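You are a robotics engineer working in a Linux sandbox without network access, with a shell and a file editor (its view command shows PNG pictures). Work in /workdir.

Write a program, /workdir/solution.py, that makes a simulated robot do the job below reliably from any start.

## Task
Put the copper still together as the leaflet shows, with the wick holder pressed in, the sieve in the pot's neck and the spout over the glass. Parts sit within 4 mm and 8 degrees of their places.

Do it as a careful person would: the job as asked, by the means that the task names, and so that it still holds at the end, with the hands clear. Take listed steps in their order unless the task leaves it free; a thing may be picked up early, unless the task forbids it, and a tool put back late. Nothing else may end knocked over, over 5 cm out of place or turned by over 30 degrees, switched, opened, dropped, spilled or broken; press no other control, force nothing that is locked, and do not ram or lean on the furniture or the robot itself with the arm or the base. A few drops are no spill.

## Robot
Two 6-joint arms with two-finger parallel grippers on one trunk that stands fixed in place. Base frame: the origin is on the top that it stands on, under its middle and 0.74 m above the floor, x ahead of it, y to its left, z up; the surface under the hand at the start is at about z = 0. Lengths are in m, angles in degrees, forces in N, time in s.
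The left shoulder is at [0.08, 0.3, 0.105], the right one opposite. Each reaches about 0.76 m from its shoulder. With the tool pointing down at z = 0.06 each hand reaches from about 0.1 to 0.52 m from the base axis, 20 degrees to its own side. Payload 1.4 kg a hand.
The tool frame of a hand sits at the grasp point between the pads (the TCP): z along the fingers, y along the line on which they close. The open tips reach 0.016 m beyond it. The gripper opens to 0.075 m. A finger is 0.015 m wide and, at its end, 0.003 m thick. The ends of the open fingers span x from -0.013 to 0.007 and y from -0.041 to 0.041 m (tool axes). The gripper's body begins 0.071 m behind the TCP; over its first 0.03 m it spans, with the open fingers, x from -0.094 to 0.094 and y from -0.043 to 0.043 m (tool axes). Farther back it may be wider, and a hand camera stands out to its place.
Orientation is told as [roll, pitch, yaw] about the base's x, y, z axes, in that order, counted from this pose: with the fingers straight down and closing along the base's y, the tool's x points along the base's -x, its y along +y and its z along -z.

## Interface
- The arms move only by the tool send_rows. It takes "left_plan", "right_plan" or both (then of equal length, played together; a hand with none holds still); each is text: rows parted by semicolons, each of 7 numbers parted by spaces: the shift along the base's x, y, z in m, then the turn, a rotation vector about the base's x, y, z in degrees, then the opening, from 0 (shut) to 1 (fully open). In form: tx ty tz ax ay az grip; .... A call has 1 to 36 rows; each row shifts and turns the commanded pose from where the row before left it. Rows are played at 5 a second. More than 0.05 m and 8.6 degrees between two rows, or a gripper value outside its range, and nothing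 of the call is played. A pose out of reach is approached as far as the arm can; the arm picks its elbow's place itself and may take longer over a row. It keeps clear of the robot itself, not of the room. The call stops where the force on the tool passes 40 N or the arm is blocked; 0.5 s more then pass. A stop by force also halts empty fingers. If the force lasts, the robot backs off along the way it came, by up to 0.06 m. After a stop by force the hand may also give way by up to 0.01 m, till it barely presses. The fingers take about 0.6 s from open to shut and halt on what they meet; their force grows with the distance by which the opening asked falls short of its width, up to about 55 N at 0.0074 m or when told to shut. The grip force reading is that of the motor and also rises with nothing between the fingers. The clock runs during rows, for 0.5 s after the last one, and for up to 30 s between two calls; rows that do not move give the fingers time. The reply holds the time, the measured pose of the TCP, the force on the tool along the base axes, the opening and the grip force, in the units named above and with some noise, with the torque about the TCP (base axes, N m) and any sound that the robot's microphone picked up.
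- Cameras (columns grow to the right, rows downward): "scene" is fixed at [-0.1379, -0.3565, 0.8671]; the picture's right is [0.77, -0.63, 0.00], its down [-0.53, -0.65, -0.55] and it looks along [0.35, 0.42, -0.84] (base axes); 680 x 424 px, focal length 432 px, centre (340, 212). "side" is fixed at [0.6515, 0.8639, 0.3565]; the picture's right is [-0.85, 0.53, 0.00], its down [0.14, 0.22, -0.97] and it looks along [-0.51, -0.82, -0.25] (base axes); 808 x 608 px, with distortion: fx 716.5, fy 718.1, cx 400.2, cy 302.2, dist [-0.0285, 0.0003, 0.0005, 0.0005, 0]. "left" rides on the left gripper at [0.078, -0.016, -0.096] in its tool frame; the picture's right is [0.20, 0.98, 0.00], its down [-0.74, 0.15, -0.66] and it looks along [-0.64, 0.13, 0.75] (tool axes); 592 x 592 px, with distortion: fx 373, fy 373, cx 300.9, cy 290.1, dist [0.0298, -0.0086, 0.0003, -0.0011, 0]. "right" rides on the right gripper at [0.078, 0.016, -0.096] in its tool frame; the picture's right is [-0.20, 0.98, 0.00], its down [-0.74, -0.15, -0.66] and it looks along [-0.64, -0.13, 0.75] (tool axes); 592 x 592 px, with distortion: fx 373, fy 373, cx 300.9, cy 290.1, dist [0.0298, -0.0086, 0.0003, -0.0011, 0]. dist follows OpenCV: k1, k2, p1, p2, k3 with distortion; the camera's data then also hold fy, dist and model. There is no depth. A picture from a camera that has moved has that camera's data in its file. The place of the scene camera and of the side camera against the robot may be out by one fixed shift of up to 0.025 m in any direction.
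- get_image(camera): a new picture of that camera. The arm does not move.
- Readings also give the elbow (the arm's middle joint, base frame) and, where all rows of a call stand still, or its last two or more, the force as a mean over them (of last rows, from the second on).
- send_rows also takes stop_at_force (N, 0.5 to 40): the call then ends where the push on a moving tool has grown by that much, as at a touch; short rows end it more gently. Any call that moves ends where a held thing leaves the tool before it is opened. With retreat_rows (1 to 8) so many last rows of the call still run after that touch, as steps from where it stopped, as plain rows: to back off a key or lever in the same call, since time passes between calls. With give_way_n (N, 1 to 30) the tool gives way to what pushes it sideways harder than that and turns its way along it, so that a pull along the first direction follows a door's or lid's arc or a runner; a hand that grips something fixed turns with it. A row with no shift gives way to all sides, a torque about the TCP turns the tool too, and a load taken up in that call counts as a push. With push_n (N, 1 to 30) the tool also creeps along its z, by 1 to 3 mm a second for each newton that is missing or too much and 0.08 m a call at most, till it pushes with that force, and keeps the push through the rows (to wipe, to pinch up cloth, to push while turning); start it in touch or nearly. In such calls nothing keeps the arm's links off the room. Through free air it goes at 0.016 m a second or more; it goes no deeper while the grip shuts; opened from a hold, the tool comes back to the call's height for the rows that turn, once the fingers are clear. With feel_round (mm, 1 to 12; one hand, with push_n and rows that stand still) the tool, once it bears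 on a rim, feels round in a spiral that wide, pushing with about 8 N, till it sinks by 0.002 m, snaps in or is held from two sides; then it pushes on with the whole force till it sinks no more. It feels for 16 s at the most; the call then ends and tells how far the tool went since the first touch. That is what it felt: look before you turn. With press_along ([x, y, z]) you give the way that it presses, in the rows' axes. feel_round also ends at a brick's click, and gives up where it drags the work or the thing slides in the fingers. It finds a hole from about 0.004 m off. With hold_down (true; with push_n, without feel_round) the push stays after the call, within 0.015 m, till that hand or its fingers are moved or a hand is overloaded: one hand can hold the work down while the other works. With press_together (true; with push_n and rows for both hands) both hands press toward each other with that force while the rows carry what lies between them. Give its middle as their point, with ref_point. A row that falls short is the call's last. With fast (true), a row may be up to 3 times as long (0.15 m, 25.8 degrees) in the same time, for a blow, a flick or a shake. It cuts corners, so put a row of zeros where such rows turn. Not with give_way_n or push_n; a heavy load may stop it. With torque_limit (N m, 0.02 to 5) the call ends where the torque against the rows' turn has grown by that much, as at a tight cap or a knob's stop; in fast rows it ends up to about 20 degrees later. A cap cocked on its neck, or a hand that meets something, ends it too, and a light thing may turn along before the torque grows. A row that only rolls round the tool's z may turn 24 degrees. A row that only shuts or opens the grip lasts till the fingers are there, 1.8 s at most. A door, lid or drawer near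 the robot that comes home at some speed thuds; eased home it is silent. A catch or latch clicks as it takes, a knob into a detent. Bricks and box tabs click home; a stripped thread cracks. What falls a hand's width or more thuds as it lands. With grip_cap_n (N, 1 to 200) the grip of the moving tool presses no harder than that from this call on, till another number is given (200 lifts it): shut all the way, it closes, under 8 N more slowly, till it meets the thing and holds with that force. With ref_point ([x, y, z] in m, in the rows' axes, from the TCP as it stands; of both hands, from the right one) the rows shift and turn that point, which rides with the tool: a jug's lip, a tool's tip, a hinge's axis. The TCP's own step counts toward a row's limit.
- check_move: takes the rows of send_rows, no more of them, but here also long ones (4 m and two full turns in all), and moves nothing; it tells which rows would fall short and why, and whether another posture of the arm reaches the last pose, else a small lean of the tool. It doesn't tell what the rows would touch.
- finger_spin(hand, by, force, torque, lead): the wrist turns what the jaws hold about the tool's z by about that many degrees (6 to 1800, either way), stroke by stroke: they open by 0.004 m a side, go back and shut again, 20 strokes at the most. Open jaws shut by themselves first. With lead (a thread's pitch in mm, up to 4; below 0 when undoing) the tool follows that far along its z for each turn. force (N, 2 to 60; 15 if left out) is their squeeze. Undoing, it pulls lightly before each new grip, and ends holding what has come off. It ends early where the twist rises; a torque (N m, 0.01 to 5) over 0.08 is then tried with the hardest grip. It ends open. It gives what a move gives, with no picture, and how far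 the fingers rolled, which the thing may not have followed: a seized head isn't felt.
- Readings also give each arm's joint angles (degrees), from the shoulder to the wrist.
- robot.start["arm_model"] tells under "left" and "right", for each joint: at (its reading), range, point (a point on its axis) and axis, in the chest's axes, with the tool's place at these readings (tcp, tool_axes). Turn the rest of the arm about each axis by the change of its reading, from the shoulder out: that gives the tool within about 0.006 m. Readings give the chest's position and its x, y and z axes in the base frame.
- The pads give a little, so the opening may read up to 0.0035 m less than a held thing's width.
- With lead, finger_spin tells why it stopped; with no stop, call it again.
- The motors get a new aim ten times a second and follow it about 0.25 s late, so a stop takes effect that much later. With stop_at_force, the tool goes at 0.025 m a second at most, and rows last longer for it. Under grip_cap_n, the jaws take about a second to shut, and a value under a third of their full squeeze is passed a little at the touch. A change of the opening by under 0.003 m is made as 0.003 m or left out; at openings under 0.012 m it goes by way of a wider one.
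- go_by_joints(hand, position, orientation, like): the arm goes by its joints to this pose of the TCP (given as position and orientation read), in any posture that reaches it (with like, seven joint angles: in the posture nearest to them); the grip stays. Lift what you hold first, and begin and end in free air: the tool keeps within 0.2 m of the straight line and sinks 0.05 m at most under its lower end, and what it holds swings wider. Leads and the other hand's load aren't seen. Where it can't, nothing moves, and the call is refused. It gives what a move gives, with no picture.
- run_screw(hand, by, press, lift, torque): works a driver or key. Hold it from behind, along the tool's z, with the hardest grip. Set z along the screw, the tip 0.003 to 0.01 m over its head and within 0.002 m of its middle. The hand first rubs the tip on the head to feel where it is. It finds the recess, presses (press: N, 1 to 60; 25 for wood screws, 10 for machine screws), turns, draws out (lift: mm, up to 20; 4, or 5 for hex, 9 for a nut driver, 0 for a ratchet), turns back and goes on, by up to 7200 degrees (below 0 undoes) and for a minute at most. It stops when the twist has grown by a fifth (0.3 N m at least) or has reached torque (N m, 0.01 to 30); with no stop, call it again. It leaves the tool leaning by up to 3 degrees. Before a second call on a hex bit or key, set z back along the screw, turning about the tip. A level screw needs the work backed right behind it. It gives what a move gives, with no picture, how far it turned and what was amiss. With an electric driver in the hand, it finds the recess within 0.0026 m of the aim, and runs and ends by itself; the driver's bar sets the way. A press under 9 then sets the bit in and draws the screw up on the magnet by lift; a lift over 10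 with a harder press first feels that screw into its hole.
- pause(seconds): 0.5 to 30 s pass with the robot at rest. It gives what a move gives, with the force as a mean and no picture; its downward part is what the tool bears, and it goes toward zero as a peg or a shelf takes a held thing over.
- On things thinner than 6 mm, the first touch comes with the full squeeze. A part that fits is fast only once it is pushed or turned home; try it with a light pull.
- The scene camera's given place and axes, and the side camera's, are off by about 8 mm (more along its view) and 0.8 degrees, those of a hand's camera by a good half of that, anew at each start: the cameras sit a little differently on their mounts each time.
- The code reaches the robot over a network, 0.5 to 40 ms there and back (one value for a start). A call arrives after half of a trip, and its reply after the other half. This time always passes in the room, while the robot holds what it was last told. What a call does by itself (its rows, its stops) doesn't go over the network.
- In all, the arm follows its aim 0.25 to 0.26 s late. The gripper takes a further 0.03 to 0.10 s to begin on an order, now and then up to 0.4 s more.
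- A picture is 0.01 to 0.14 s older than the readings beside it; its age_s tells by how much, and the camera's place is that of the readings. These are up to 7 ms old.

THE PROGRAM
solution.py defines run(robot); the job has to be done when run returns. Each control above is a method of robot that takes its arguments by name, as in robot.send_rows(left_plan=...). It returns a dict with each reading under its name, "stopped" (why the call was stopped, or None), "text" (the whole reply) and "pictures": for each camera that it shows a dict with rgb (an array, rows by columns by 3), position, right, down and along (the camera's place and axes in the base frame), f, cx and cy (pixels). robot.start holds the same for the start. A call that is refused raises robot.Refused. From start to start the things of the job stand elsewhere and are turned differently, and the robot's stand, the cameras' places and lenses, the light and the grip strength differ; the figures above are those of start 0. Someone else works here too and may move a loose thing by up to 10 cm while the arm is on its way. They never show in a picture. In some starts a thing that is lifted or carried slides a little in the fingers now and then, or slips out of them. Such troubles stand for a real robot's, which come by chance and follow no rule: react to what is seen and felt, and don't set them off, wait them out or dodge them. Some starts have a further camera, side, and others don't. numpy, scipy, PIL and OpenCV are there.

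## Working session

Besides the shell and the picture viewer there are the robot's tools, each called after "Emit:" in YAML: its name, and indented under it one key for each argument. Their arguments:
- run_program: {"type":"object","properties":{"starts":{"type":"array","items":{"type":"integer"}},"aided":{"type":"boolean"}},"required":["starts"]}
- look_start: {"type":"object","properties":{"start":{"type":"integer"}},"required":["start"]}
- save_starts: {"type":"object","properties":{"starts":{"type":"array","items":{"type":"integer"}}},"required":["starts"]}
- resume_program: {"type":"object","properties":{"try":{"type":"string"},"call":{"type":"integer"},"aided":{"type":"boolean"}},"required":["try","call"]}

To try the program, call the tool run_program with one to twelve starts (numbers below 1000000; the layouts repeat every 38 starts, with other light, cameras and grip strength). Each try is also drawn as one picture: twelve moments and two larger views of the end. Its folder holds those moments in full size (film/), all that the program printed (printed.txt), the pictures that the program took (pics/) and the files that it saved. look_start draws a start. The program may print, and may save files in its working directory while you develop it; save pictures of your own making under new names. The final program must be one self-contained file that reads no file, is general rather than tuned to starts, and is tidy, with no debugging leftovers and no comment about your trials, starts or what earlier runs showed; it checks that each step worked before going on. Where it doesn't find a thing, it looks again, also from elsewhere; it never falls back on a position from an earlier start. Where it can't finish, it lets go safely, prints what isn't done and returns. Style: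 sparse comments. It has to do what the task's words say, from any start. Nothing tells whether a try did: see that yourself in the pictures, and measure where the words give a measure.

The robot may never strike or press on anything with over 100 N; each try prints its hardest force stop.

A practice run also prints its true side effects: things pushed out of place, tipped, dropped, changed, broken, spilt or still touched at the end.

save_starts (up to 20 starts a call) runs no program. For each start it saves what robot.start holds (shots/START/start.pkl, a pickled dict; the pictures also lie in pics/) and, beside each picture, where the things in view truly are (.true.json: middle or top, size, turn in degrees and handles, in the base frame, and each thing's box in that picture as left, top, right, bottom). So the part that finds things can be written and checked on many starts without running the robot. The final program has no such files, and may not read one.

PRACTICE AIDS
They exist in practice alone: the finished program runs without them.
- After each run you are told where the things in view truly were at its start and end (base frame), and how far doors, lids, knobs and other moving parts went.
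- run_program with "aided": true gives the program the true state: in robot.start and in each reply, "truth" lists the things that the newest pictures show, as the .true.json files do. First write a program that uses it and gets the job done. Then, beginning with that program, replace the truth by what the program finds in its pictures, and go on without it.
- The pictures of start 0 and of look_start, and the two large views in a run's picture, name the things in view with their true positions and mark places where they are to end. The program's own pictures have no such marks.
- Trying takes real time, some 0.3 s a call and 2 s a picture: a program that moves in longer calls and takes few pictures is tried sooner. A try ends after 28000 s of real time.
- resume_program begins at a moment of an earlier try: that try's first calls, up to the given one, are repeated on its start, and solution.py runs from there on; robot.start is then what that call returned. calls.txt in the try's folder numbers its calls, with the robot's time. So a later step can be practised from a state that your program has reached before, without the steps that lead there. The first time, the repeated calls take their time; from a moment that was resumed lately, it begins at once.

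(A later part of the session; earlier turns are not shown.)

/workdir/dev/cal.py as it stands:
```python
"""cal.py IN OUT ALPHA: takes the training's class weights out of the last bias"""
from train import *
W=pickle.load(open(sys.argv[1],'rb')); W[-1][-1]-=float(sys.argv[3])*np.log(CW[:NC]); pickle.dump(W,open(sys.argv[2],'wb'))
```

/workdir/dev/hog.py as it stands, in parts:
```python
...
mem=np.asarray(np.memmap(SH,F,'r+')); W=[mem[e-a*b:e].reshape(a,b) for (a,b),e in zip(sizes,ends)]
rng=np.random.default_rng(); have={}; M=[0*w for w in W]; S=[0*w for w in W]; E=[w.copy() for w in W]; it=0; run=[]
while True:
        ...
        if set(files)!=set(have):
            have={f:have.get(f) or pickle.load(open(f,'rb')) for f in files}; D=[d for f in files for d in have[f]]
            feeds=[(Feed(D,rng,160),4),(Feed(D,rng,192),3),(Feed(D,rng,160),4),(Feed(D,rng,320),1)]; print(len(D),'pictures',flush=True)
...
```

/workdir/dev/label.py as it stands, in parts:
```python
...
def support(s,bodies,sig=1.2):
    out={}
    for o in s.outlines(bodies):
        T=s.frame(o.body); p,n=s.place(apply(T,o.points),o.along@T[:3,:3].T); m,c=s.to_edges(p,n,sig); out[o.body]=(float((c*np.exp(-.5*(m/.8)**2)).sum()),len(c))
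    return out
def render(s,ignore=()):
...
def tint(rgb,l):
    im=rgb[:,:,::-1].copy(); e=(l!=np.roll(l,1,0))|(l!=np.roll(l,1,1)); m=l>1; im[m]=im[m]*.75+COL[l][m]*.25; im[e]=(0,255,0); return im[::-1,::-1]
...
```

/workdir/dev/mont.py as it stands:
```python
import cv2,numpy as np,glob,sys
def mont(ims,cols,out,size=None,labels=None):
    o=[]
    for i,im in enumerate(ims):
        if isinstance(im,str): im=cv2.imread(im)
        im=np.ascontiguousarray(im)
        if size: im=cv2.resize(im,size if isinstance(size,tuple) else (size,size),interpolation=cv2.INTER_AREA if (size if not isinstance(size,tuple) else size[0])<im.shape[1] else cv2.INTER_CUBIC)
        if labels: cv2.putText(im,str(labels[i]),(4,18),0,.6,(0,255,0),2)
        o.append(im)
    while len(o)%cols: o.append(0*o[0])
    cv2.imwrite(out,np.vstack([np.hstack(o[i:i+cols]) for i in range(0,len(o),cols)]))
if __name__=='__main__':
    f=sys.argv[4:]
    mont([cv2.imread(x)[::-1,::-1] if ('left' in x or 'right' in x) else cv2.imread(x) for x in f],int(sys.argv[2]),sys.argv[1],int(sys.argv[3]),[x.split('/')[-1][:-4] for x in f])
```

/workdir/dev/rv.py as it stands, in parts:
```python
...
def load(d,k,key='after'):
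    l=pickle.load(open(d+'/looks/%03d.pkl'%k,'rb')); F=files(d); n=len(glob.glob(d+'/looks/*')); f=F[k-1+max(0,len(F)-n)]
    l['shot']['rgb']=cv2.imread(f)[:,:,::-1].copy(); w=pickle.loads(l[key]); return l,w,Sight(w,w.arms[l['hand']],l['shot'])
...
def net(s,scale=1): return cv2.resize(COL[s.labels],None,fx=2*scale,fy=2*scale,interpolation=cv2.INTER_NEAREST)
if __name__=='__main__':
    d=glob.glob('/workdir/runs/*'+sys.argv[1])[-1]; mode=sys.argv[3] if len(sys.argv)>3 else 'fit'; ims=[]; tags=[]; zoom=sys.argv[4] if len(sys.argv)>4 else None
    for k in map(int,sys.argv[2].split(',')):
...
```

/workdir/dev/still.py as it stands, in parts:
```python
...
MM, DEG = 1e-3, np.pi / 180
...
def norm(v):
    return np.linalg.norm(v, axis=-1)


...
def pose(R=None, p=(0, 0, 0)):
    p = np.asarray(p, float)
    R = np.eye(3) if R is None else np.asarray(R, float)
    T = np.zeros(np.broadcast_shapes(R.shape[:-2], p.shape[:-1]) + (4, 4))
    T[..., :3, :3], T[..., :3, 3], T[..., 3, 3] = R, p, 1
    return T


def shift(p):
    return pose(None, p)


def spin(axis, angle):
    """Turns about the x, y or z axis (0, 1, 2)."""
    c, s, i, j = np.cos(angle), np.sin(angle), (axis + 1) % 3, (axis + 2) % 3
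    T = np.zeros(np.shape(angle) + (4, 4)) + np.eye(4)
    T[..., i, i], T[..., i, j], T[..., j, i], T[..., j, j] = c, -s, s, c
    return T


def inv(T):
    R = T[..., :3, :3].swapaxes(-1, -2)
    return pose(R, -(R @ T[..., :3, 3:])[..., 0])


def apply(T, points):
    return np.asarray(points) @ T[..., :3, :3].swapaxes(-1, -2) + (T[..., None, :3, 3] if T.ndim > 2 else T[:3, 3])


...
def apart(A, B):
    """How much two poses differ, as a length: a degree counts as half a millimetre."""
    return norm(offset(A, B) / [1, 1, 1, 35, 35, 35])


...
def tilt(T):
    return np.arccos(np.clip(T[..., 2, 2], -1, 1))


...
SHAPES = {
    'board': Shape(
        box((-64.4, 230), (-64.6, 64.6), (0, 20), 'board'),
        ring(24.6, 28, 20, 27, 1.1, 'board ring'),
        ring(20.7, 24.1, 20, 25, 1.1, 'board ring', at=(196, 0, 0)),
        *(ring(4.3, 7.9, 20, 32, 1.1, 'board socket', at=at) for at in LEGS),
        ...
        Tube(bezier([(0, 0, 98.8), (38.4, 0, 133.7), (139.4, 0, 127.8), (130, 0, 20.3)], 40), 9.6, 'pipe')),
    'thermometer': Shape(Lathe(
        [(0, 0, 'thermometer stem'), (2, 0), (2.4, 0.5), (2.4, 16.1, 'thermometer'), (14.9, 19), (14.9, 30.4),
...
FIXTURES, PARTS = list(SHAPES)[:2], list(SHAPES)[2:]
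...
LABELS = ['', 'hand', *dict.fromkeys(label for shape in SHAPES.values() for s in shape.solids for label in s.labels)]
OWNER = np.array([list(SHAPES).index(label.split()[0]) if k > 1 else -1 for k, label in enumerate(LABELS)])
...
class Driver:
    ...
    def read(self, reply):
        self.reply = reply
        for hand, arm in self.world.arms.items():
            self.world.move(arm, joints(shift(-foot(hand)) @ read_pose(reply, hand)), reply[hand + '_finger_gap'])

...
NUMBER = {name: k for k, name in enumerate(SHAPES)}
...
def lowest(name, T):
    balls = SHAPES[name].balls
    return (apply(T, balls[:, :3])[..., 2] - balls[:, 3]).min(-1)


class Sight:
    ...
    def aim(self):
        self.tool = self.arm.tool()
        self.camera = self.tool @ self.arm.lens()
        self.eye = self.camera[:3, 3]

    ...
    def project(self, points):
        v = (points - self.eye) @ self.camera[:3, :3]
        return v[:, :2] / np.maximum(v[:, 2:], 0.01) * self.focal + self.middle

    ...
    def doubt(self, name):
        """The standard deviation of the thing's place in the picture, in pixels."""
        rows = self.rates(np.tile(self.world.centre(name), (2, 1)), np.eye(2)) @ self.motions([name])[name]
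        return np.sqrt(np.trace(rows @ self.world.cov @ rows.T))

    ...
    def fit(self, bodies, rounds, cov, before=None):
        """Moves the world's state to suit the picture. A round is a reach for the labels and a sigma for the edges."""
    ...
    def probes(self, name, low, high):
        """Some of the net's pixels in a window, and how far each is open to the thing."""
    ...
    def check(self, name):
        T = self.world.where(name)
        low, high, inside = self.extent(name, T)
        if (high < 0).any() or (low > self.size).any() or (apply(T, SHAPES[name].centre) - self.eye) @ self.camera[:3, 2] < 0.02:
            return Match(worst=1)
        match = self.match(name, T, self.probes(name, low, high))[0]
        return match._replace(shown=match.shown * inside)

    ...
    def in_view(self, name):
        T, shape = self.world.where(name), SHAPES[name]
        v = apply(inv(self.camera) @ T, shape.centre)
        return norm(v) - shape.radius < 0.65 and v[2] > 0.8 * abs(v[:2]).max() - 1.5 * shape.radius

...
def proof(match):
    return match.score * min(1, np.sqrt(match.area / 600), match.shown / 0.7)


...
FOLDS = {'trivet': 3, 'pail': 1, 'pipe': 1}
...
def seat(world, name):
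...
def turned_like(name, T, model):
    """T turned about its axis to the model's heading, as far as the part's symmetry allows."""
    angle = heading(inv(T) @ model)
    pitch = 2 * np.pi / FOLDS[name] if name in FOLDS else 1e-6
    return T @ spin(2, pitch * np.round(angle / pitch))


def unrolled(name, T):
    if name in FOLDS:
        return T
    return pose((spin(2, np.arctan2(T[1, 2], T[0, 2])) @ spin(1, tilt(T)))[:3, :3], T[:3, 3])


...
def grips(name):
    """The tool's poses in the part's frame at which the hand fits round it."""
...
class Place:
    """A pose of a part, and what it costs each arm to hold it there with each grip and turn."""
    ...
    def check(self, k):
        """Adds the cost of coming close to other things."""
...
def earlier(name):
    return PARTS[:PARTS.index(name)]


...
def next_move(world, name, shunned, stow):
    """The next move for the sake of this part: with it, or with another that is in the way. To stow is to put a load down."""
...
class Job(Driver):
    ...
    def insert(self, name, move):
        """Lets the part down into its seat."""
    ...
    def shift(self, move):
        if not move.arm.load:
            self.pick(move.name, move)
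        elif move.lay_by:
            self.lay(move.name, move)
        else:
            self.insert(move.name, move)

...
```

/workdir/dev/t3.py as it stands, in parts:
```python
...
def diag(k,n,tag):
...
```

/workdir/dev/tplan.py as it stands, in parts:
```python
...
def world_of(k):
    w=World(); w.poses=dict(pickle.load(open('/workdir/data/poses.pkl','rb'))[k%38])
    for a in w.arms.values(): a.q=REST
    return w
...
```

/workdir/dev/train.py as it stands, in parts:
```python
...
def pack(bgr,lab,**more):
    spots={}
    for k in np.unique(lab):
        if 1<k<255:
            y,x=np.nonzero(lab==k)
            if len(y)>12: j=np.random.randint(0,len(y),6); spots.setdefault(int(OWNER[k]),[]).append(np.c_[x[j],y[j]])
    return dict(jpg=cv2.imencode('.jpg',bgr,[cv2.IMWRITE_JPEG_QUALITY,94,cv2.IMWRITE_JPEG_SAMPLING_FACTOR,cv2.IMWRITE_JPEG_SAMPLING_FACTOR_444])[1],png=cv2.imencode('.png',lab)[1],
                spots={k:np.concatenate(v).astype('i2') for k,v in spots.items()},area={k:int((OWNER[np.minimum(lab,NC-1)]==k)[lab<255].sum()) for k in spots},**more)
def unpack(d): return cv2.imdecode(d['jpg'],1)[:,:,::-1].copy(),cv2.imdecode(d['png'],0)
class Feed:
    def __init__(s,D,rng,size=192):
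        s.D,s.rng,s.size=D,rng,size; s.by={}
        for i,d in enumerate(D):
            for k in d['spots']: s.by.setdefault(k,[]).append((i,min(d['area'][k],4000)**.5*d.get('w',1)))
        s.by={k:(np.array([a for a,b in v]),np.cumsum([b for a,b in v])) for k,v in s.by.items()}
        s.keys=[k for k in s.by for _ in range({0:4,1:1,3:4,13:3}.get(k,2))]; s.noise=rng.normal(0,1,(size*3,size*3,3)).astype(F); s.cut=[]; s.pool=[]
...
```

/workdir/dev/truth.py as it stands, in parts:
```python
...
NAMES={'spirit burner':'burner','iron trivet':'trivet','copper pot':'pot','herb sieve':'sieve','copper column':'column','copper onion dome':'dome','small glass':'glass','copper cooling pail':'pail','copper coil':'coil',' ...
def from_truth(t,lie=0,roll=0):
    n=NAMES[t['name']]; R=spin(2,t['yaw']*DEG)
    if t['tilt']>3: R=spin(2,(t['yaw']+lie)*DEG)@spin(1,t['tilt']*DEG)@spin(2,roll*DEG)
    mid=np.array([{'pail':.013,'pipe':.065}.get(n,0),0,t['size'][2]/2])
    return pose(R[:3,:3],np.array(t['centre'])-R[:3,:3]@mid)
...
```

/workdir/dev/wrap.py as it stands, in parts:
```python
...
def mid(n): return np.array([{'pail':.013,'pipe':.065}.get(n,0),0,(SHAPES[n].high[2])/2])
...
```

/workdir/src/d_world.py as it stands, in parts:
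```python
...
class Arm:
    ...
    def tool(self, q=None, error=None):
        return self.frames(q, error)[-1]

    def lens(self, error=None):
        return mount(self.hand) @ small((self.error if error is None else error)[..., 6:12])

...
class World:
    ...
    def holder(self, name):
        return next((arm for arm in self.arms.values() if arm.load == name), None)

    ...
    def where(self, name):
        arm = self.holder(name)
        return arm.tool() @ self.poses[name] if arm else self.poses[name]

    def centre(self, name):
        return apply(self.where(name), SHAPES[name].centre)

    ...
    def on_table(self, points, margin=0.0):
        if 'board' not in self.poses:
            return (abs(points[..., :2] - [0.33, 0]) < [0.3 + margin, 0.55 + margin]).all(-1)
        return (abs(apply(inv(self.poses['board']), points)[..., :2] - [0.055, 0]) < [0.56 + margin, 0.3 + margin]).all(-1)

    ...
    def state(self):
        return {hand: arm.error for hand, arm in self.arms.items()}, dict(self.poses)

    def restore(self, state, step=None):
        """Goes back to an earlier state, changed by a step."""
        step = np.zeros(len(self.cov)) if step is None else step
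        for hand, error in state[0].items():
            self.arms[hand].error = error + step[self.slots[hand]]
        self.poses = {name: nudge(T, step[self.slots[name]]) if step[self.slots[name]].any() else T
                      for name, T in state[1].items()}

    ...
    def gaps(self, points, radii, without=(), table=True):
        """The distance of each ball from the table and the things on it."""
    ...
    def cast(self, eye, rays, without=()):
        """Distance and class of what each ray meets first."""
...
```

```bash
cd /workdir/dev; cat > klabel.py <<'EOF'
"""klabel.py RUNGLOB...: labels for the pictures of truth-free runs, fallen parts included"""
from label import *
import rv,wrap,collections
from wrap import mid
LIMIT={'glass':.1,'leaflet':.1,'board':.12}
def frac(s,n,sig=1.2): return support(s,[n],sig).get(n,(0,0))
def truths(l): return {NAMES[t['name']]:t for t in l['truth'] or [] if t['name'] in NAMES}
def same(a,b): return norm(np.subtract(a['centre'],b['centre']))<.0018 and abs(a['tilt']-b['tilt'])<2 and (abs((a['yaw']-b['yaw']+180)%360-180)<4)
def agrees(w,n,t,G,tol=.005):
    T=w.where(n); ok=norm(apply(T,mid(n))-apply(G,np.array(t['centre'])))<tol and abs(tilt(T)/DEG-t['tilt'])<8
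    if ok and n in FOLDS and t['tilt']<3: ok=apart(T,turned_like(n,G@from_truth(t),T))<.009
    return ok
def candidates(n,t):
    c=np.array(t['centre']); rolls={'coil':range(0,360,20),'pail':range(0,360,15),'trivet':range(0,120,10),'pipe':range(0,360,5)}.get(n,[0]); out=[]
    for roll in rolls:
        for lie in (range(0,360,10) if n in('pail','pipe','trivet') else range(0,360,15)):
            R=spin(2,(t['yaw']+lie)*DEG)@spin(1,t['tilt']*DEG)@spin(2,roll*DEG); T=pose(R[:3,:3],c-R[:3,:3]@mid(n)); low=lowest(n,T)
            if lie==0 and low<-.003: break
            out.append((T,low))
    if out and min(abs(l) for _,l in out)<.002 and n in('pipe','trivet'): out=[o for o in out if abs(o[1])<.003]
    return [T for T,_ in out]
def run(d):
    N=len(glob.glob(d+'/looks/*')); L=[pickle.load(open(d+'/looks/%03d.pkl'%k,'rb')) for k in range(1,N+1)]; TR=[truths(l) for l in L]; W=[pickle.loads(l['after']) for l in L]
    pipe=next(t['pipe'] for t in TR if 'pipe' in t); B=shift(np.array(pipe['centre'])*[1,1,0]+(-.14,.3606,0))@spin(2,-np.pi/2)
    Gs=[w.poses['board']@inv(B) if 'board' in w.poses else None for w in W]
    pairs=[[(apply(inv(G),apply(w.where(n),mid(n))),np.array(t['centre'])) for n,t in tr.items() if n in PARTS and n in w.poses and w.proof[n]>.6 and not w.holder(n) and agrees(w,n,t,G,.008)] if G is not None else [] for w,tr,G in zip(W,TR,Gs)]
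    for k in range(N):
        P=[p for j in range(max(0,k-12),min(N,k+13)) for p in pairs[j]]
        if Gs[k] is not None and len(P)>5: Gs[k]=Gs[k]@shift(np.median([a-b for a,b in P],0)*[1,1,0])
    # rest episodes of lying parts
    eps=[]; cur={}; at=[{} for _ in L]
    for k,tr in enumerate(TR):
        for n,t in tr.items():
            if n=='leaflet' or W[k].holder(n): continue
            if n not in cur or not same(cur[n]['t'],t): cur[n]=dict(n=n,t=t,ks=[],T=None); eps.append(cur[n])
            cur[n]['ks'].append(k); at[k][n]=cur[n]
    S={}
    def sight(k):
        if k not in S:
            if len(S)>12: S.pop(next(iter(S)))
            S[k]=rv.load(d,k+1)[2]
        return S[k]
    info=[]
    for e in eps:
        n,t=e['n'],e['t']; ks=[k for k in e['ks'] if Gs[k] is not None]
        if t['tilt']<3 or (t['tilt']>178 and n not in FOLDS and n!='coil'): e['T']=from_truth(t); continue
        if not ks or all(n in W[k].poses and agrees(W[k],n,t,Gs[k]) for k in ks if k>20): continue
        views=[]
        for k in ks:
            w=W[k]; a=w.arms[L[k]['hand']]; cam=a.tool()@a.lens(); c=apply(Gs[k],np.array(t['centre'])); v=apply(inv(cam),c)
            if v[2]>.05 and abs(v[0]/v[2])<.7 and -.7<v[1]/v[2]<.2: views.append((norm(v),k))
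        views=[k for r,k in sorted(views)[:5] if r<.45]
        if not views: continue
        def trial(T,rounds,views):
            tot=cnt=0
            for k in views:
                s=sight(k); w=s.world; st=w.state(); had=dict(w.proof); w.poses[n]=Gs[k]@T; doubt=np.zeros(len(w.cov)); doubt[w.slots[n]]=[.001,.001,.0007,.04,.04,.04]
                if rounds: s.fit([n],rounds,np.diag(doubt**2)); T=inv(Gs[k])@w.poses[n]
                a,b=frac(s,n,1.2 if rounds else 2.5); tot+=a-.15*b; cnt+=b
                w.restore(st); s.aim()
            return tot,T,cnt
        def overlap(T):
            tot=0
            for k in views[:3]:
                s=sight(k); key=(id(e),k)
                if getattr(s,'key',None)!=key:
                    p=s.project(apply(Gs[k],np.array(t['centre']))[None])[0]; r=SHAPES[n].radius*s.focal/norm(apply(Gs[k],np.array(t['centre']))-s.eye); s.key=key
                    s.pr=s.probes(n,p-r,p+r); s.fg=s.pr.chance[:,len(LABELS)+2:len(LABELS)+14].sum(1)
                tt,_=SHAPES[n].cast(Gs[k]@T,s.eye,s.pr.rays); dr=tt<s.pr.depth+.002
                tot+=s.pr.shares@(dr*s.fg)/(s.pr.shares@np.maximum(dr,s.fg*(s.pr.depth>1))+1)
            return tot
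        still.LABEL_TRUST=.15; C=candidates(n,t)
        if not C: continue
        if len(C)>48: C=sorted(C,key=lambda T:-overlap(T))[:48 if n!='coil' else 90]
        res=sorted([trial(T,[],views[:3]) for T in C],key=lambda r:-r[0])
        res=sorted([trial(T,[(6,2.5),(4,1.3)],views) for _,T,_ in res[:5]],key=lambda r:-r[0]); tot,T,cnt=res[0]
        good=tot/max(cnt,1)>(-.05 if n=='glass' else .02) and norm(apply(T,mid(n))-t['centre'])<.005
        info.append('%s%d:%d/%.2f%s'%(n[:4],t['tilt'],len(e['ks']),tot/max(cnt,1),'' if good else '!'))
        if good: e['T']=T; e['fallen']=True
    out=[]; still.LABEL_TRUST=0; last={}
    for k in range(N):
        s=sight(k); w=s.world; G=Gs[k]; tr=TR[k]; ign=[]; sup={}; fallen=[]; last.update(tr)
        if G is None or w.proof['board']<.6 or w.cov.diagonal()[w.slots[s.arm.hand][3]]>(1.2*DEG)**2: continue
        for n in PARTS:
            if w.holder(n): continue
            if n in tr:
                e=at[k][n]
                if n in w.poses and agrees(w,n,tr[n],G) and not e.get('fallen'): continue
                w.poses.pop(n,None)
                if e['T'] is not None: w.poses[n]=G@e['T']; fallen+=[n] if tr[n]['tilt']>3 else []
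                else: ign.append((apply(G,np.array(tr[n]['centre'])),SHAPES[n].radius*1.25,n))
            elif n in w.poses and not(n in last and agrees(w,n,last[n],G)): del w.poses[n]
        for n in [n for n in w.poses if s.in_view(n)]:
            a,b=frac(s,n)
            if b<8: continue
            st=w.state(); doubt=np.zeros(len(w.cov)); doubt[w.slots[n]]=[.001]*3+[.003 if n in FIXTURES else .02]*3
            if b>25 and a<.6*b:
                s.fit([n],[(4,2),(4,1.2)],np.diag(doubt**2)); a2,b2=frac(s,n)
                if a2-.15*b2>a-.15*b+1: a,b=a2,b2
                else: w.restore(st); s.aim()
            sup[n]=(a,b); bad=b>40 and a/b<LIMIT.get(n,.17)
            if n in tr and w.holder(n): bad|=not agrees(w,n,tr[n],G,.008) or (not agrees(w,n,tr[n],G,.004) and a<.4*b)
            if bad:
                ign.append((w.centre(n),SHAPES[n].radius*1.2,n))
                if n in tr and n!='leaflet': ign.append((apply(G,np.array(tr[n]['centre'])),SHAPES[n].radius*1.2,n))
        if 'leaflet' in tr and 'leaflet' not in w.poses: ign.append((apply(G,np.array(tr['leaflet']['centre'])),.27,'sheet'))
        lab=render(s,[(c,r) for c,r,n in ign if n not in FIXTURES])
        for n in {n for _,_,n in ign if n in FIXTURES}:
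            m=((OWNER[np.minimum(lab,len(OWNER)-1)]==NUMBER[n])&(lab<255)).astype('u1'); e=cv2.morphologyEx(m,cv2.MORPH_GRADIENT,np.ones((13,13),'u1'))>0
            lab[e&((m>0)|(lab==0))]=255
        a,b=np.sum(list(sup.values())+[(0,1)],0); bad=sorted({n for _,_,n in ign})
        odd=[n for n in w.poses if n in PARTS and n not in('wick','coil','thermometer') and tilt(w.where(n))>.5 and sup.get(n,(0,0))[1]>40 and n not in bad]
        x=train.pack(s.rgb[:,:,::-1],lab,qa=a/b if b>60 else .5,sup=sup,file=(d,k+1),bad=bad,load=s.arm.load,odd=odd,boost={NUMBER[n]:4 for n in odd})
        if x['spots']: out.append(x)
        S.pop(k)
    return out,info
if __name__=='__main__':
    for g in sys.argv[1:]:
        for d in sorted(glob.glob('/workdir/runs/'+g)):
            out='/workdir/data/new/j%s.pkl'%d.split('/')[-1]; t=time.process_time()
            if os.path.exists(out) or os.path.exists(out.replace('/new','')): continue
            try: D,info=run(d)
            except Exception: import traceback; traceback.print_exc(); continue
            pickle.dump(D,open(out,'wb'))
            print(d[-12:],len(D),'qa %.2f'%np.median([x['qa'] for x in D]),dict(collections.Counter(n[:4] for x in D for n in x['bad'])),*info,'%.0fs'%(time.process_time()-t),flush=True)
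EOF
mkdir -p ../data/new; python3 cal.py ../data/ema.pkl ../data/w.pkl 0.7; timeout 560 python3 klabel.py 027_start207
```

```text
027_start207 124 qa 0.39 {'coil': 5, 'wick': 16, 'leaf': 4, 'dome': 1, 'pipe': 1, 'colu': 9, 'triv': 1, 'ther': 2} glas90:107/0.24 pipe94:97/0.27 wick90:85/0.12 pail87:73/0.16 colu90:64/0.08 dome108:42/0.09 triv68:31/0.23 coil90:22/0.20 89s
```

```bash
cd /workdir/dev; (nohup python3 klabel.py '027_start20[4-9]' > ../tmp/k1.log 2>&1 &) ; cat > shw.py <<'EOF'
"""shw.py FILE [odd|bad|all] [first]: labelled pictures"""
from label import *
D=pickle.load(open(sys.argv[1],'rb')); mode=sys.argv[2]; ims=[]; tags=[]; seen={}
for d in D:
    for n in d['odd'] if mode=='odd' else d['bad']:
        if n in NUMBER and NUMBER[n] in d['area'] and d['area'][NUMBER[n]]>seen.get(n,(0,))[0] and n!=d['load']: seen[n]=(d['area'][NUMBER[n]],d)
import mont
for n,(a,d) in seen.items():
    im,lab=train.unpack(d); c=d['spots'][NUMBER[n]].mean(0); r=int(np.sqrt(a)*1.1+25)
    for x in (im[:,:,::-1].copy(),tint(im,lab)[::-1,::-1].copy()):
        ims.append(cv2.getRectSubPix(x,(2*r,2*r),tuple(map(float,c)))[::-1,::-1].copy()); tags.append('%s %d'%(n,d['file'][1]))
mont.mont(ims,6,'/workdir/tmp/a.jpg',(240,240),tags)
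EOF
python3 shw.py ../data/new/j027_start207.pkl odd
```

```text
(no output)
```

View /workdir/tmp/a.jpg

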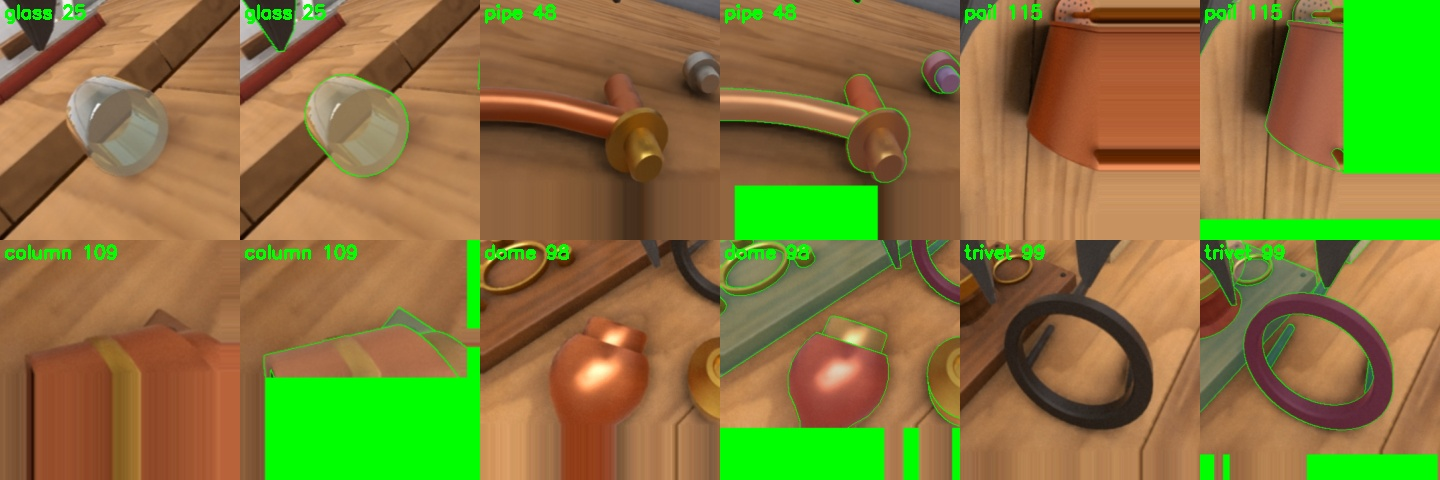

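```bash
cd /workdir/dev; sed -i "s/\*\*.5\*d.get('w',1))/**.5*d.get('w',1)*d.get('boost',{}).get(k,1))/" train.py; grep -c boost train.py; pkill -f hog.py; timeout 570 python3 klabel.py '027_start21*' 025_start197 '025_start19[1-4]'; cat ../tmp/k1.log
```

```text
1
027_start210 100 qa 0.41 {'coil': 6, 'wick': 14, 'pot': 4, 'leaf': 3, 'colu': 2, 'pail': 1} pipe94:83/0.23 triv68:68/0.31 colu90:52/0.18 burn138:38/0.17 dome108:26/0.14 siev71:16/0.09 pail89:5/0.25 67s
027_start211 119 qa 0.39 {'coil': 5, 'wick': 9, 'pail': 1, 'pipe': 1, 'burn': 1, 'colu': 1, 'dome': 1, 'triv': 1} coil90:21/0.23 63s
027_start213 122 qa 0.39 {'coil': 5, 'wick': 11, 'pot': 1} dome91:102/0.19 colu90:100/0.18 pipe94:87/0.21 glas90:64/0.10 coil90:53/0.26 wick90:42/0.10 pail89:30/0.21 burn137:19/0.14 pot118:10/0.09 triv68:4/0.34 76s
025_start197 229 qa 0.34 {'shee': 6, 'wick': 1, 'leaf': 1, 'colu': 33, 'pot': 1, 'dome': 29} wick90:65/0.04 wick90:3/0.13 dome108:82/0.11 dome108:9/0.06 dome108:16/0.16 111s
025_start191 135 qa 0.40 {'shee': 1, 'wick': 3, 'pot': 1} 73s
025_start193 217 qa 0.35 {'wick': 8, 'boar': 1, 'glas': 7, 'pipe': 1, 'pail': 45, 'triv': 1} 111s
027_start204 102 qa 0.41 {'coil': 7, 'wick': 6, 'pail': 3, 'ther': 2} pail89:39/0.21 glas90:30/0.23 dome108:20/0.16 53s
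027_start205 89 qa 0.40 {'coil': 15, 'wick': 11, 'dome': 1, 'boar': 1} glas90:67/0.31 colu90:57/0.21 burn137:48/0.22 dome108:37/0.14 pot118:25/0.21 wick90:16/0.12 56s
027_start206 107 qa 0.42 {'coil': 6, 'wick': 11, 'pail': 4, 'colu': 11, 'siev': 3} siev113:80/0.18 dome108:69/0.20 triv180:58/0.41 wick90:38/0.12 coil90:5/0.28 67s
027_start208 121 qa 0.40 {'coil': 8, 'wick': 1, 'ther': 2, 'boar': 2, 'triv': 2, 'pipe': 2, 'pot': 1, 'pail': 3} wick48:121/0.25 coil90:91/0.23 glas90:56/0.18 pipe94:47/0.21 siev113:34/0.20 triv180:22/0.40 ther57:22/0.07 pail89:13/0.26 pot27:4/0.14 72s
027_start209 131 qa 0.40 {'coil': 4, 'glas': 1, 'wick': 4, 'pot': 3, 'leaf': 3, 'colu': 1, 'pail': 1, 'burn': 1, 'dome': 1} pipe94:89/0.18 coil84:68/0.28 triv68:58/0.27 glas90:48/0.21 ther90:28/0.15 71s
```

```bash
cd /workdir/dev; ls -la ../data/new; ps aux | grep -E 'hog|klabel' | grep -v grep; cat ../tmp/k1.log | cut -c1-100
```

```text
total 122328
drwxr-xr-x 2 agent agent     4096 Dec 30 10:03 .
drwxr-xr-x 4 agent agent     4096 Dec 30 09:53 ..
-rw-r--r-- 1 agent agent 10525766 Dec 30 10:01 j025_start191.pkl
-rw-r--r-- 1 agent agent 17766772 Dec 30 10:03 j025_start193.pkl
-rw-r--r-- 1 agent agent 16831324 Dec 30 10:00 j025_start197.pkl
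-rw-r--r-- 1 agent agent  8420545 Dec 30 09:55 j027_start204.pkl
-rw-r--r-- 1 agent agent  6428087 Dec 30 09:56 j027_start205.pkl
-rw-r--r-- 1 agent agent  7807162 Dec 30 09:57 j027_start206.pkl
-rw-r--r-- 1 agent agent  9729733 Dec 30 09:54 j027_start207.pkl
-rw-r--r-- 1 agent agent  9256880 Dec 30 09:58 j027_start208.pkl
-rw-r--r-- 1 agent agent 10300877 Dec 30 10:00 j027_start209.pkl
-rw-r--r-- 1 agent agent  9318084 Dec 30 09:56 j027_start210.pkl
-rw-r--r-- 1 agent agent  9570453 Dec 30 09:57 j027_start211.pkl
-rw-r--r-- 1 agent agent  9278679 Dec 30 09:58 j027_start213.pkl
027_start204 102 qa 0.41 {'coil': 7, 'wick': 6, 'pail': 3, 'ther': 2} pail89:39/0.21 glas90:30/0.23 
027_start205 89 qa 0.40 {'coil': 15, 'wick': 11, 'dome': 1, 'boar': 1} glas90:67/0.31 colu90:57/0.21
027_start206 107 qa 0.42 {'coil': 6, 'wick': 11, 'pail': 4, 'colu': 11, 'siev': 3} siev113:80/0.18 d
027_start208 121 qa 0.40 {'coil': 8, 'wick': 1, 'ther': 2, 'boar': 2, 'triv': 2, 'pipe': 2, 'pot': 1
027_start209 131 qa 0.40 {'coil': 4, 'glas': 1, 'wick': 4, 'pot': 3, 'leaf': 3, 'colu': 1, 'pail': 1
```

```bash
cd /workdir/dev; (nohup python3 klabel.py 025_start194 025_start196 025_start199 025_start201 > ../tmp/k1.log 2>&1 &) ; python3 - <<'EOF'
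s=open('hog.py').read()
s=s.replace("rng=np.random.default_rng(); have={}","""def mapped(f):
    b='/workdir/tmp/bin/'+os.path.basename(f)
    if not os.path.exists(b+'.idx'):
        D=pickle.load(open(f,'rb')); at=0; tmp='%s.%d'%(b,k)
        with open(tmp,'wb') as o:
            for d in D:
                for key in('jpg','png'): x=d[key].ravel(); o.write(x.tobytes()); d[key]=(at,at+len(x)); at+=len(x)
        os.replace(tmp,b); pickle.dump(D,open(tmp,'wb')); os.replace(tmp,b+'.idx')
    D=pickle.load(open(b+'.idx','rb')); m=np.asarray(np.memmap(b,'u1','r'))
    for d in D:
        for key in('jpg','png'): d[key]=m[d[key][0]:d[key][1]]
    return D
os.makedirs('/workdir/tmp/bin',exist_ok=True)
rng=np.random.default_rng(); have={}""").replace("have.get(f) or pickle.load(open(f,'rb'))","have.get(f) or mapped(f)")
open('hog.py','w').write(s)
EOF
mv ../data/new/j027* ../data/new/j025_start19[137].pkl ../data/; rm -f ../data/r1.pkl
(nohup python3 hog.py 0 >> ../tmp/h0.log 2>&1 &); sleep 45; tail -2 ../tmp/h0.log; ps aux | grep hog.py | grep -v grep | awk '{print $6}'; df -h /workdir | tail -1; python3 - <<'EOF'
import sys; sys.path.insert(0,'/workdir/dev')
from label import *
import mont
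ims=[];tags=[]
for r in ('204','205','206','208','209','210','213'):
    D=pickle.load(open('/workdir/data/j027_start%s.pkl'%r,'rb')); seen={}
    for d in D:
        for n in d['odd']:
            k=NUMBER[n]
            if k in d['area'] and n!=d['load']:
                c=d['spots'][k].mean(0); a=d['area'][k]; rr=int(np.sqrt(a)*.9+15)
                if rr<c[0]<592-rr and rr<c[1]<448-rr and a>seen.get(n,(0,))[0]: seen[n]=(a,d,c,rr)
    for n,(a,d,c,rr) in seen.items():
        im,lab=train.unpack(d); x=tint(im,lab)[::-1,::-1].copy()
        ims.append(cv2.getRectSubPix(x,(2*rr,2*rr),tuple(map(float,c)))[::-1,::-1].copy()); tags.append('%s %s %d'%(r,n[:4],d['file'][1]))
mont.mont(ims[:40],8,'/workdir/tmp/a.jpg',(180,180),tags)
EOF
```

```text
128202 0.5315
4309 pictures
397808
/dev/vda        252G  9.0G   73G  12% /
```

View /workdir/tmp/a.jpg

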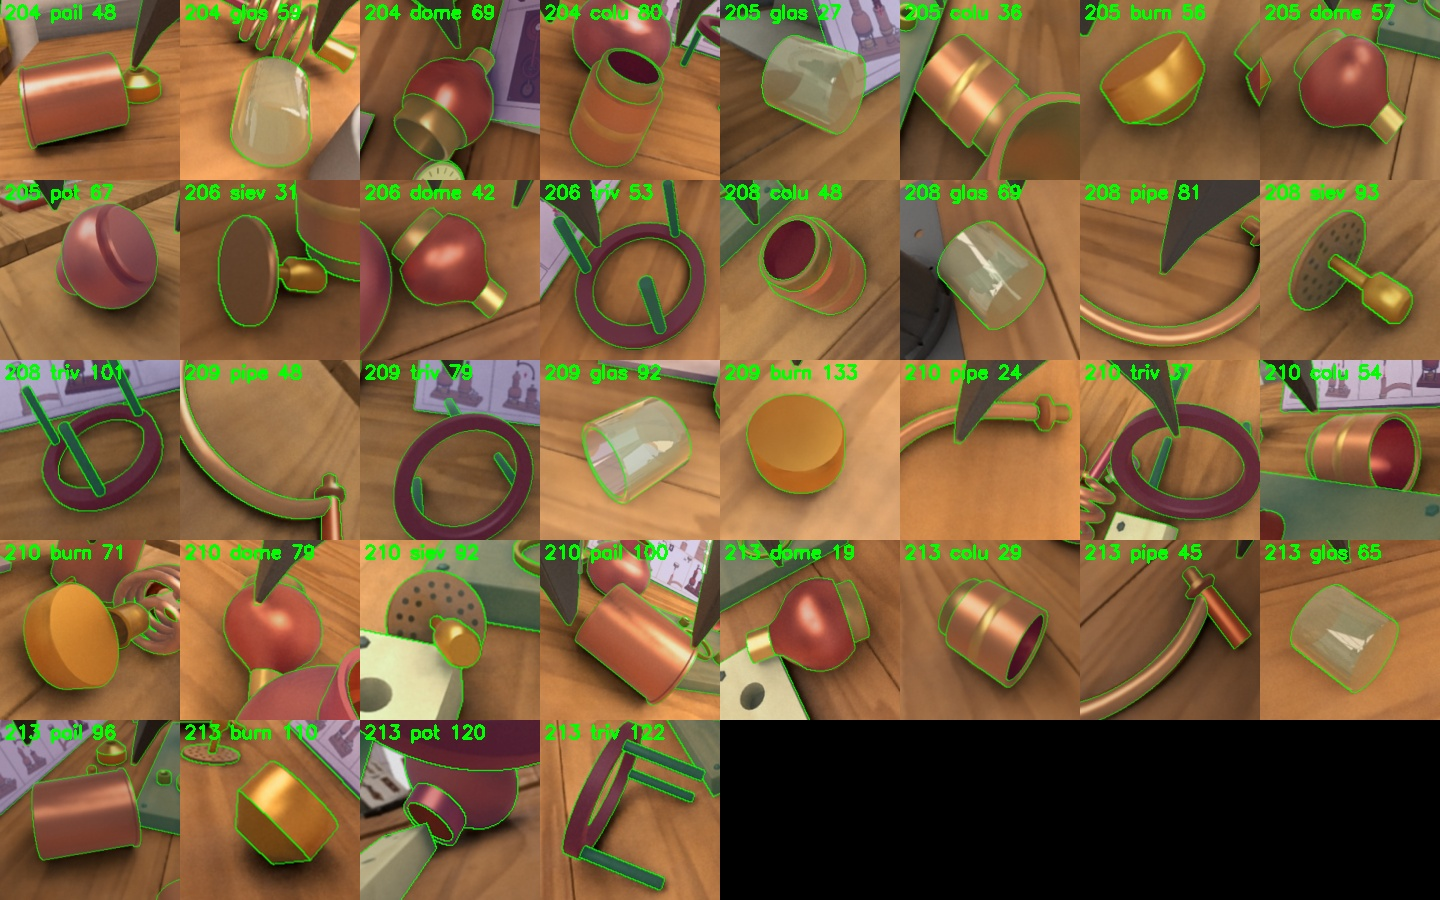

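```bash
cd /workdir/dev; cat tplan.py dry.py sm.py | cut -c1-250; cat ../tmp/k1.log
```

```text
import os,sys; os.environ.setdefault('OPENBLAS_NUM_THREADS','1')
from truth import *
import pickle,time,still
def world_of(k):
    w=World(); w.poses=dict(pickle.load(open('/workdir/data/poses.pkl','rb'))[k%38])
    for a in w.arms.values(): a.q=REST
    return w
def simulate(w,names,out):
    for n in PARTS:
        if n in names:
            tag=n[:4]+':'; t=time.time()
            try:
                for it in range(7):
                    m=next_move(w,n,{p:[] for p in PARTS}); T=w.where(m.name); G=inv(T)@m.take
                    tag+=('' if m.name==n else '['+m.name[:4]+']')+m.arm.hand[0]+'%.0f'%(m.width*1e3)+('!' if m.gap<min(FULL,max(m.width,.01)+.012) else '')
                    w.poses[m.name]=m.leave@inv(G)
                    if not m.lay_by: break
                    tag+='>'
            except Trouble as e: tag+='FAIL'
            if any(c in tag for c in'>F!'): out.append(tag+'(%.0fs)'%(time.time()-t))
        w.poses[n]=seat(w,n)
if __name__=='__main__':
  for a in sys.argv[1:]:
    k,_,names=a.partition(','); w=world_of(int(k)); out=[]; simulate(w,[p for p in PARTS if p.startswith(names)],out)
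    print(int(k)%38,' '.join(out),flush=True)
"""dry run of the drop harness on a fake robot"""
from drops import *
import drops,collections
job=pickle.load(open('../runs/026_start204/end.pkl','rb')); os.chdir('../tmp'); open('log.txt','w')
class F(Fake):
    n=0; pics=0
    def pause(s,seconds): pass
    def get_image(s,camera): return {'truth':[]}
    def send_rows(s,**kw):
        r=super().send_rows(**kw)
        for h in SIDE:
            if s.g[h]==0: r[h+'_finger_gap']=s.width
        return r
r=F(); r.T=dict(job.aim); job.robot=r; job.reply=r.reply()
Logged.look=lambda s,arm:collections.defaultdict(lambda:Match(1),{n:Match(1) for n in PARTS})
pick=Logged.pick
def p(s,n,m): r.width=m.width; return pick(s,n,m)
Logged.pick=p
for name in PARTS:
    job.focus=name; t=time.process_time()
    try: let_fall(job,r,name)
    except Trouble as e: print(e)
    print(name,r.calls,'%.0f'%r.t,'%.1f'%(time.process_time()-t))
"""sm.py RUNGLOB: one line for each run: steps with their picture counts, and troubles"""
import sys,glob,re,itertools
for d in sorted(glob.glob('/workdir/runs/'+sys.argv[1])):
    out=[]; cur=None; n=0; part=None
    def flush():
        global n
        if cur and n>{'P':5,'I':5,'L':2,'X':3,'S':0,'?':0}[cur]: out.append('%s%s%d'%((part or '')[:4],cur,n))
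        n=0
    cur='S'
    for l in open(d+'/log.txt'):
        w=l.split()
        if not w: continue
        if w[0]=='pic': n+=1
        elif w[0]=='ADVANCE': flush(); part=w[1]; cur='S'
        elif w[0] in('pick','insert','lay','press','inspect','review'):
            flush(); cur={'pick':'P','insert':'I','lay':'L','press':'X'}.get(w[0],'?')
            if w[0]=='lay': out.append('lay')
        elif w[0]=='forget': out.append('-'+w[1][:4])
        elif w[0]=='!!': out.append('['+re.sub(r'\bthe ','',l[3:].strip())[:34]+']')
        elif w[0]=='Traceback': out.append('CRASH')
    flush(); print(d.split('start')[-1],' '.join(k if (c:=len(list(g)))==1 else '%s*%d'%(k,c) for k,g in itertools.groupby(out)))
```

```bash
cd /workdir/dev; mv ../data/new/*.pkl ../data/; cat > tfall.py <<'EOF'
"""tfall.py SEED COUNT [names]: can the planner bring fallen parts home?"""
from tplan import *
FELL={'burner':(137,180,90),'wick':(90,),'trivet':(68,180),'pot':(118,),'sieve':(113,),'column':(90,180),'dome':(108,),'glass':(90,180),'pail':(89,),'coil':(90,),'pipe':(94,),'thermometer':(180,57)}
def fallen(w,n,angle,rng):
    a,b=w.centre(n),seat(w,n)[:3,3]
    while True:
        c=a+(b-a)*rng.uniform(0,1)+rng.normal(0,.08,3)
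        R=spin(2,rng.uniform(0,7))@spin(1,angle*DEG)@spin(2,{'trivet':-30,'pail':rng.uniform(50,310),'pipe':rng.choice([-90,90])}.get(n,0)*DEG)
        T=shift([*(c-apply(R,SHAPES[n].centre))[:2],-lowest(n,R)])@R; B=SHAPES[n].balls
        if w.on_table(c,-.03) and w.gaps(apply(T,B[:,:3]),B[:,3],[n],table=False).min()>0: return T
def trial(k,n,angle,rng):
    w=world_of(k)
    for p in earlier(n): w.poses[p]=seat(w,p)
    w.poses[n]=fallen(w,n,angle,rng); t=time.process_time(); tag=''; start=dict(w.poses)
    B=SHAPES[n].balls; near=w.gaps(apply(w.poses[n],B[:,:3]),B[:,3],[n],table=False).min()
    try:
        for it in range(8):
            m=next_move(w,n,{p:[] for p in PARTS},False); T=w.where(m.name); G=inv(T)@m.take
            tag+=('' if m.name==n else '['+m.name[:4]+']')+m.arm.hand[0]+'%.0f'%(m.width*1e3)
            w.poses[m.name]=m.leave@inv(G)
            if not m.lay_by: break
            tag+='>%.0f>'%(tilt(w.poses[m.name])/DEG)
        else: tag+='LOOP'
    except Trouble as e: tag+='FAIL(%.0f,%.0f|%.0f)'%(*(start[n][:2,3]*1e3),near*1e3)
    return tag+'(%.0f)'%(time.process_time()-t)
if __name__=='__main__':
    for n in sys.argv[3:] or PARTS:
        for angle in FELL[n]:
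            rng=np.random.default_rng(int(sys.argv[1])); print(n,angle,*[trial(rng.integers(38),n,angle,rng) for _ in range(int(sys.argv[2]))],flush=True)
EOF
(timeout 560 python3 tfall.py 0 4 burner wick trivet pot sieve > ../tmp/f1.log 2>&1 &); timeout 560 python3 tfall.py 0 4 column dome glass pail coil pipe thermometer; cat ../tmp/f1.log ../tmp/k1.log
```

```text
column 90 l48(0) r48(0) l48(0) r48(0)
column 180 FAIL(469,38|50)(1) FAIL(431,-37|5)(0) FAIL(436,53|17)(1) FAIL(207,-191|34)(1)
dome 108 l19(0) r19(0) l19(0) FAIL(170,521|50)(1)
glass 90 FAIL(345,-438|46)(2) FAIL(90,20|50)(0) FAIL(104,1|50)(0) FAIL(360,-170|33)(2)
glass 180 FAIL(365,-436|48)(2) FAIL(72,29|50)(1) FAIL(94,18|50)(1) FAIL(380,-166|39)(2)
pail 89 FAIL(451,-120|5)(5) FAIL(74,-130|26)(1) FAIL(320,-384|16)(6) l71>0>l4(0)
coil 90 r18(0) r18(0) r18(0) r18(0)
pipe 94 FAIL(425,-301|7)(0) FAIL(380,-300|0)(1) r10(0) FAIL(358,115|41)(1)
thermometer 180 l30>100>l30(10) r30>100>l30(27) r30>100>r30(9) l30>100>l30(8)
thermometer 57 r32(0) r32>57>l30(4) r30(0) l32(0)
burner 137 FAIL(321,137|23)(2) FAIL(462,191|1)(1) FAIL(137,112|40)(3) FAIL(314,406|20)(2)
burner 180 FAIL(331,138|24)(2) FAIL(453,195|3)(1) FAIL(132,121|44)(3) FAIL(324,410|24)(3)
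burner 90 FAIL(316,136|23)(2) FAIL(351,33|2)(1) FAIL(507,-8|12)(2) l48(1)
wick 90 r22(0) r22(0) l22>90>l22(6) l22>90>r22(4)
trivet 68 r10(0) r10>0>l10(0) r10>0>l10(4) [colu]r48>0>r10(0)
trivet 180 FAIL(105,67|50)(2) FAIL(307,175|9)(3) FAIL(482,-178|15)(1) FAIL(208,244|1)(3)
pot 118 FAIL(521,234|24)(0) l48(0) FAIL(429,193|17)(0) FAIL(503,461|38)(0)
sieve 113 FAIL(439,228|31)(1) FAIL(61,63|14)(0) FAIL(170,-44|50)(0) FAIL(391,321|15)(1)
025_start194 165 qa 0.34 {'shee': 10, 'wick': 6, 'leaf': 5, 'glas': 1, 'pipe': 2, 'colu': 3, 'coil': 4} 95s
```

```bash
cd /workdir/dev; (nohup python3 hog.py 1 > ../tmp/h1.log 2>&1 &); cat > tpick.py <<'EOF'
"""tpick.py SEED COUNT [names]: can fallen parts be picked up at all?"""
from tfall import *
for n in sys.argv[3:] or PARTS:
    for angle in FELL[n]:
        rng=np.random.default_rng(int(sys.argv[1])); ok=0; bad=[]
        for _ in range(int(sys.argv[2])):
            w=world_of(rng.integers(38))
            for p in earlier(n): w.poses[p]=seat(w,p)
            w.poses[n]=fallen(w,n,angle,rng); s=Place(w,n,unrolled(n,w.where(n)),LIFT,grips(n),TIGHT)
            for k in(0,1): s.checked[k] or s.check(k)
            B=SHAPES[n].balls; near=w.gaps(apply(w.poses[n],B[:,:3]),B[:,3],[n],table=False).min()
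            if s.best.min()<np.inf: ok+=1
            else: bad.append('(%.0f,%.0f|%.0f)'%(*w.centre(n)[:2]*1e3,near*1e3))
        print(n,angle,len(grips(n).costs),'grips; ok',ok,*bad[:8],flush=True)
EOF
timeout 560 python3 tpick.py 0 24
```

```text
burner 137 192 grips; ok 23 (386,604|15)
burner 180 192 grips; ok 24
burner 90 192 grips; ok 24
wick 90 288 grips; ok 22 (418,217|3) (132,-226|10)
trivet 68 279 grips; ok 22 (202,-31|1) (14,31|30)
trivet 180 279 grips; ok 21 (208,244|1) (236,468|1) (257,243|1)
pot 118 57 grips; ok 16 (560,239|24) (543,459|38) (565,389|50) (509,325|50) (574,295|50) (585,273|50) (441,108|4) (514,579|50)
sieve 113 116 grips; ok 21 (77,59|14) (189,-7|7) (263,115|2)
column 90 144 grips; ok 24
column 180 144 grips; ok 24
dome 108 83 grips; ok 24
glass 90 144 grips; ok 21 (72,29|50) (94,18|50) (76,-9|50)
glass 180 144 grips; ok 23 (76,-9|50)
pail 89 701 grips; ok 23 (-59,-19|50)
coil 90 89 grips; ok 24
pipe 94 654 grips; ok 15 (483,-230|7) (153,12|18) (195,156|7) (485,-211|0) (159,-206|5) (474,-164|2) (513,-393|31) (542,-263|3)
thermometer 180 336 grips; ok 24
thermometer 57 336 grips; ok 24
```

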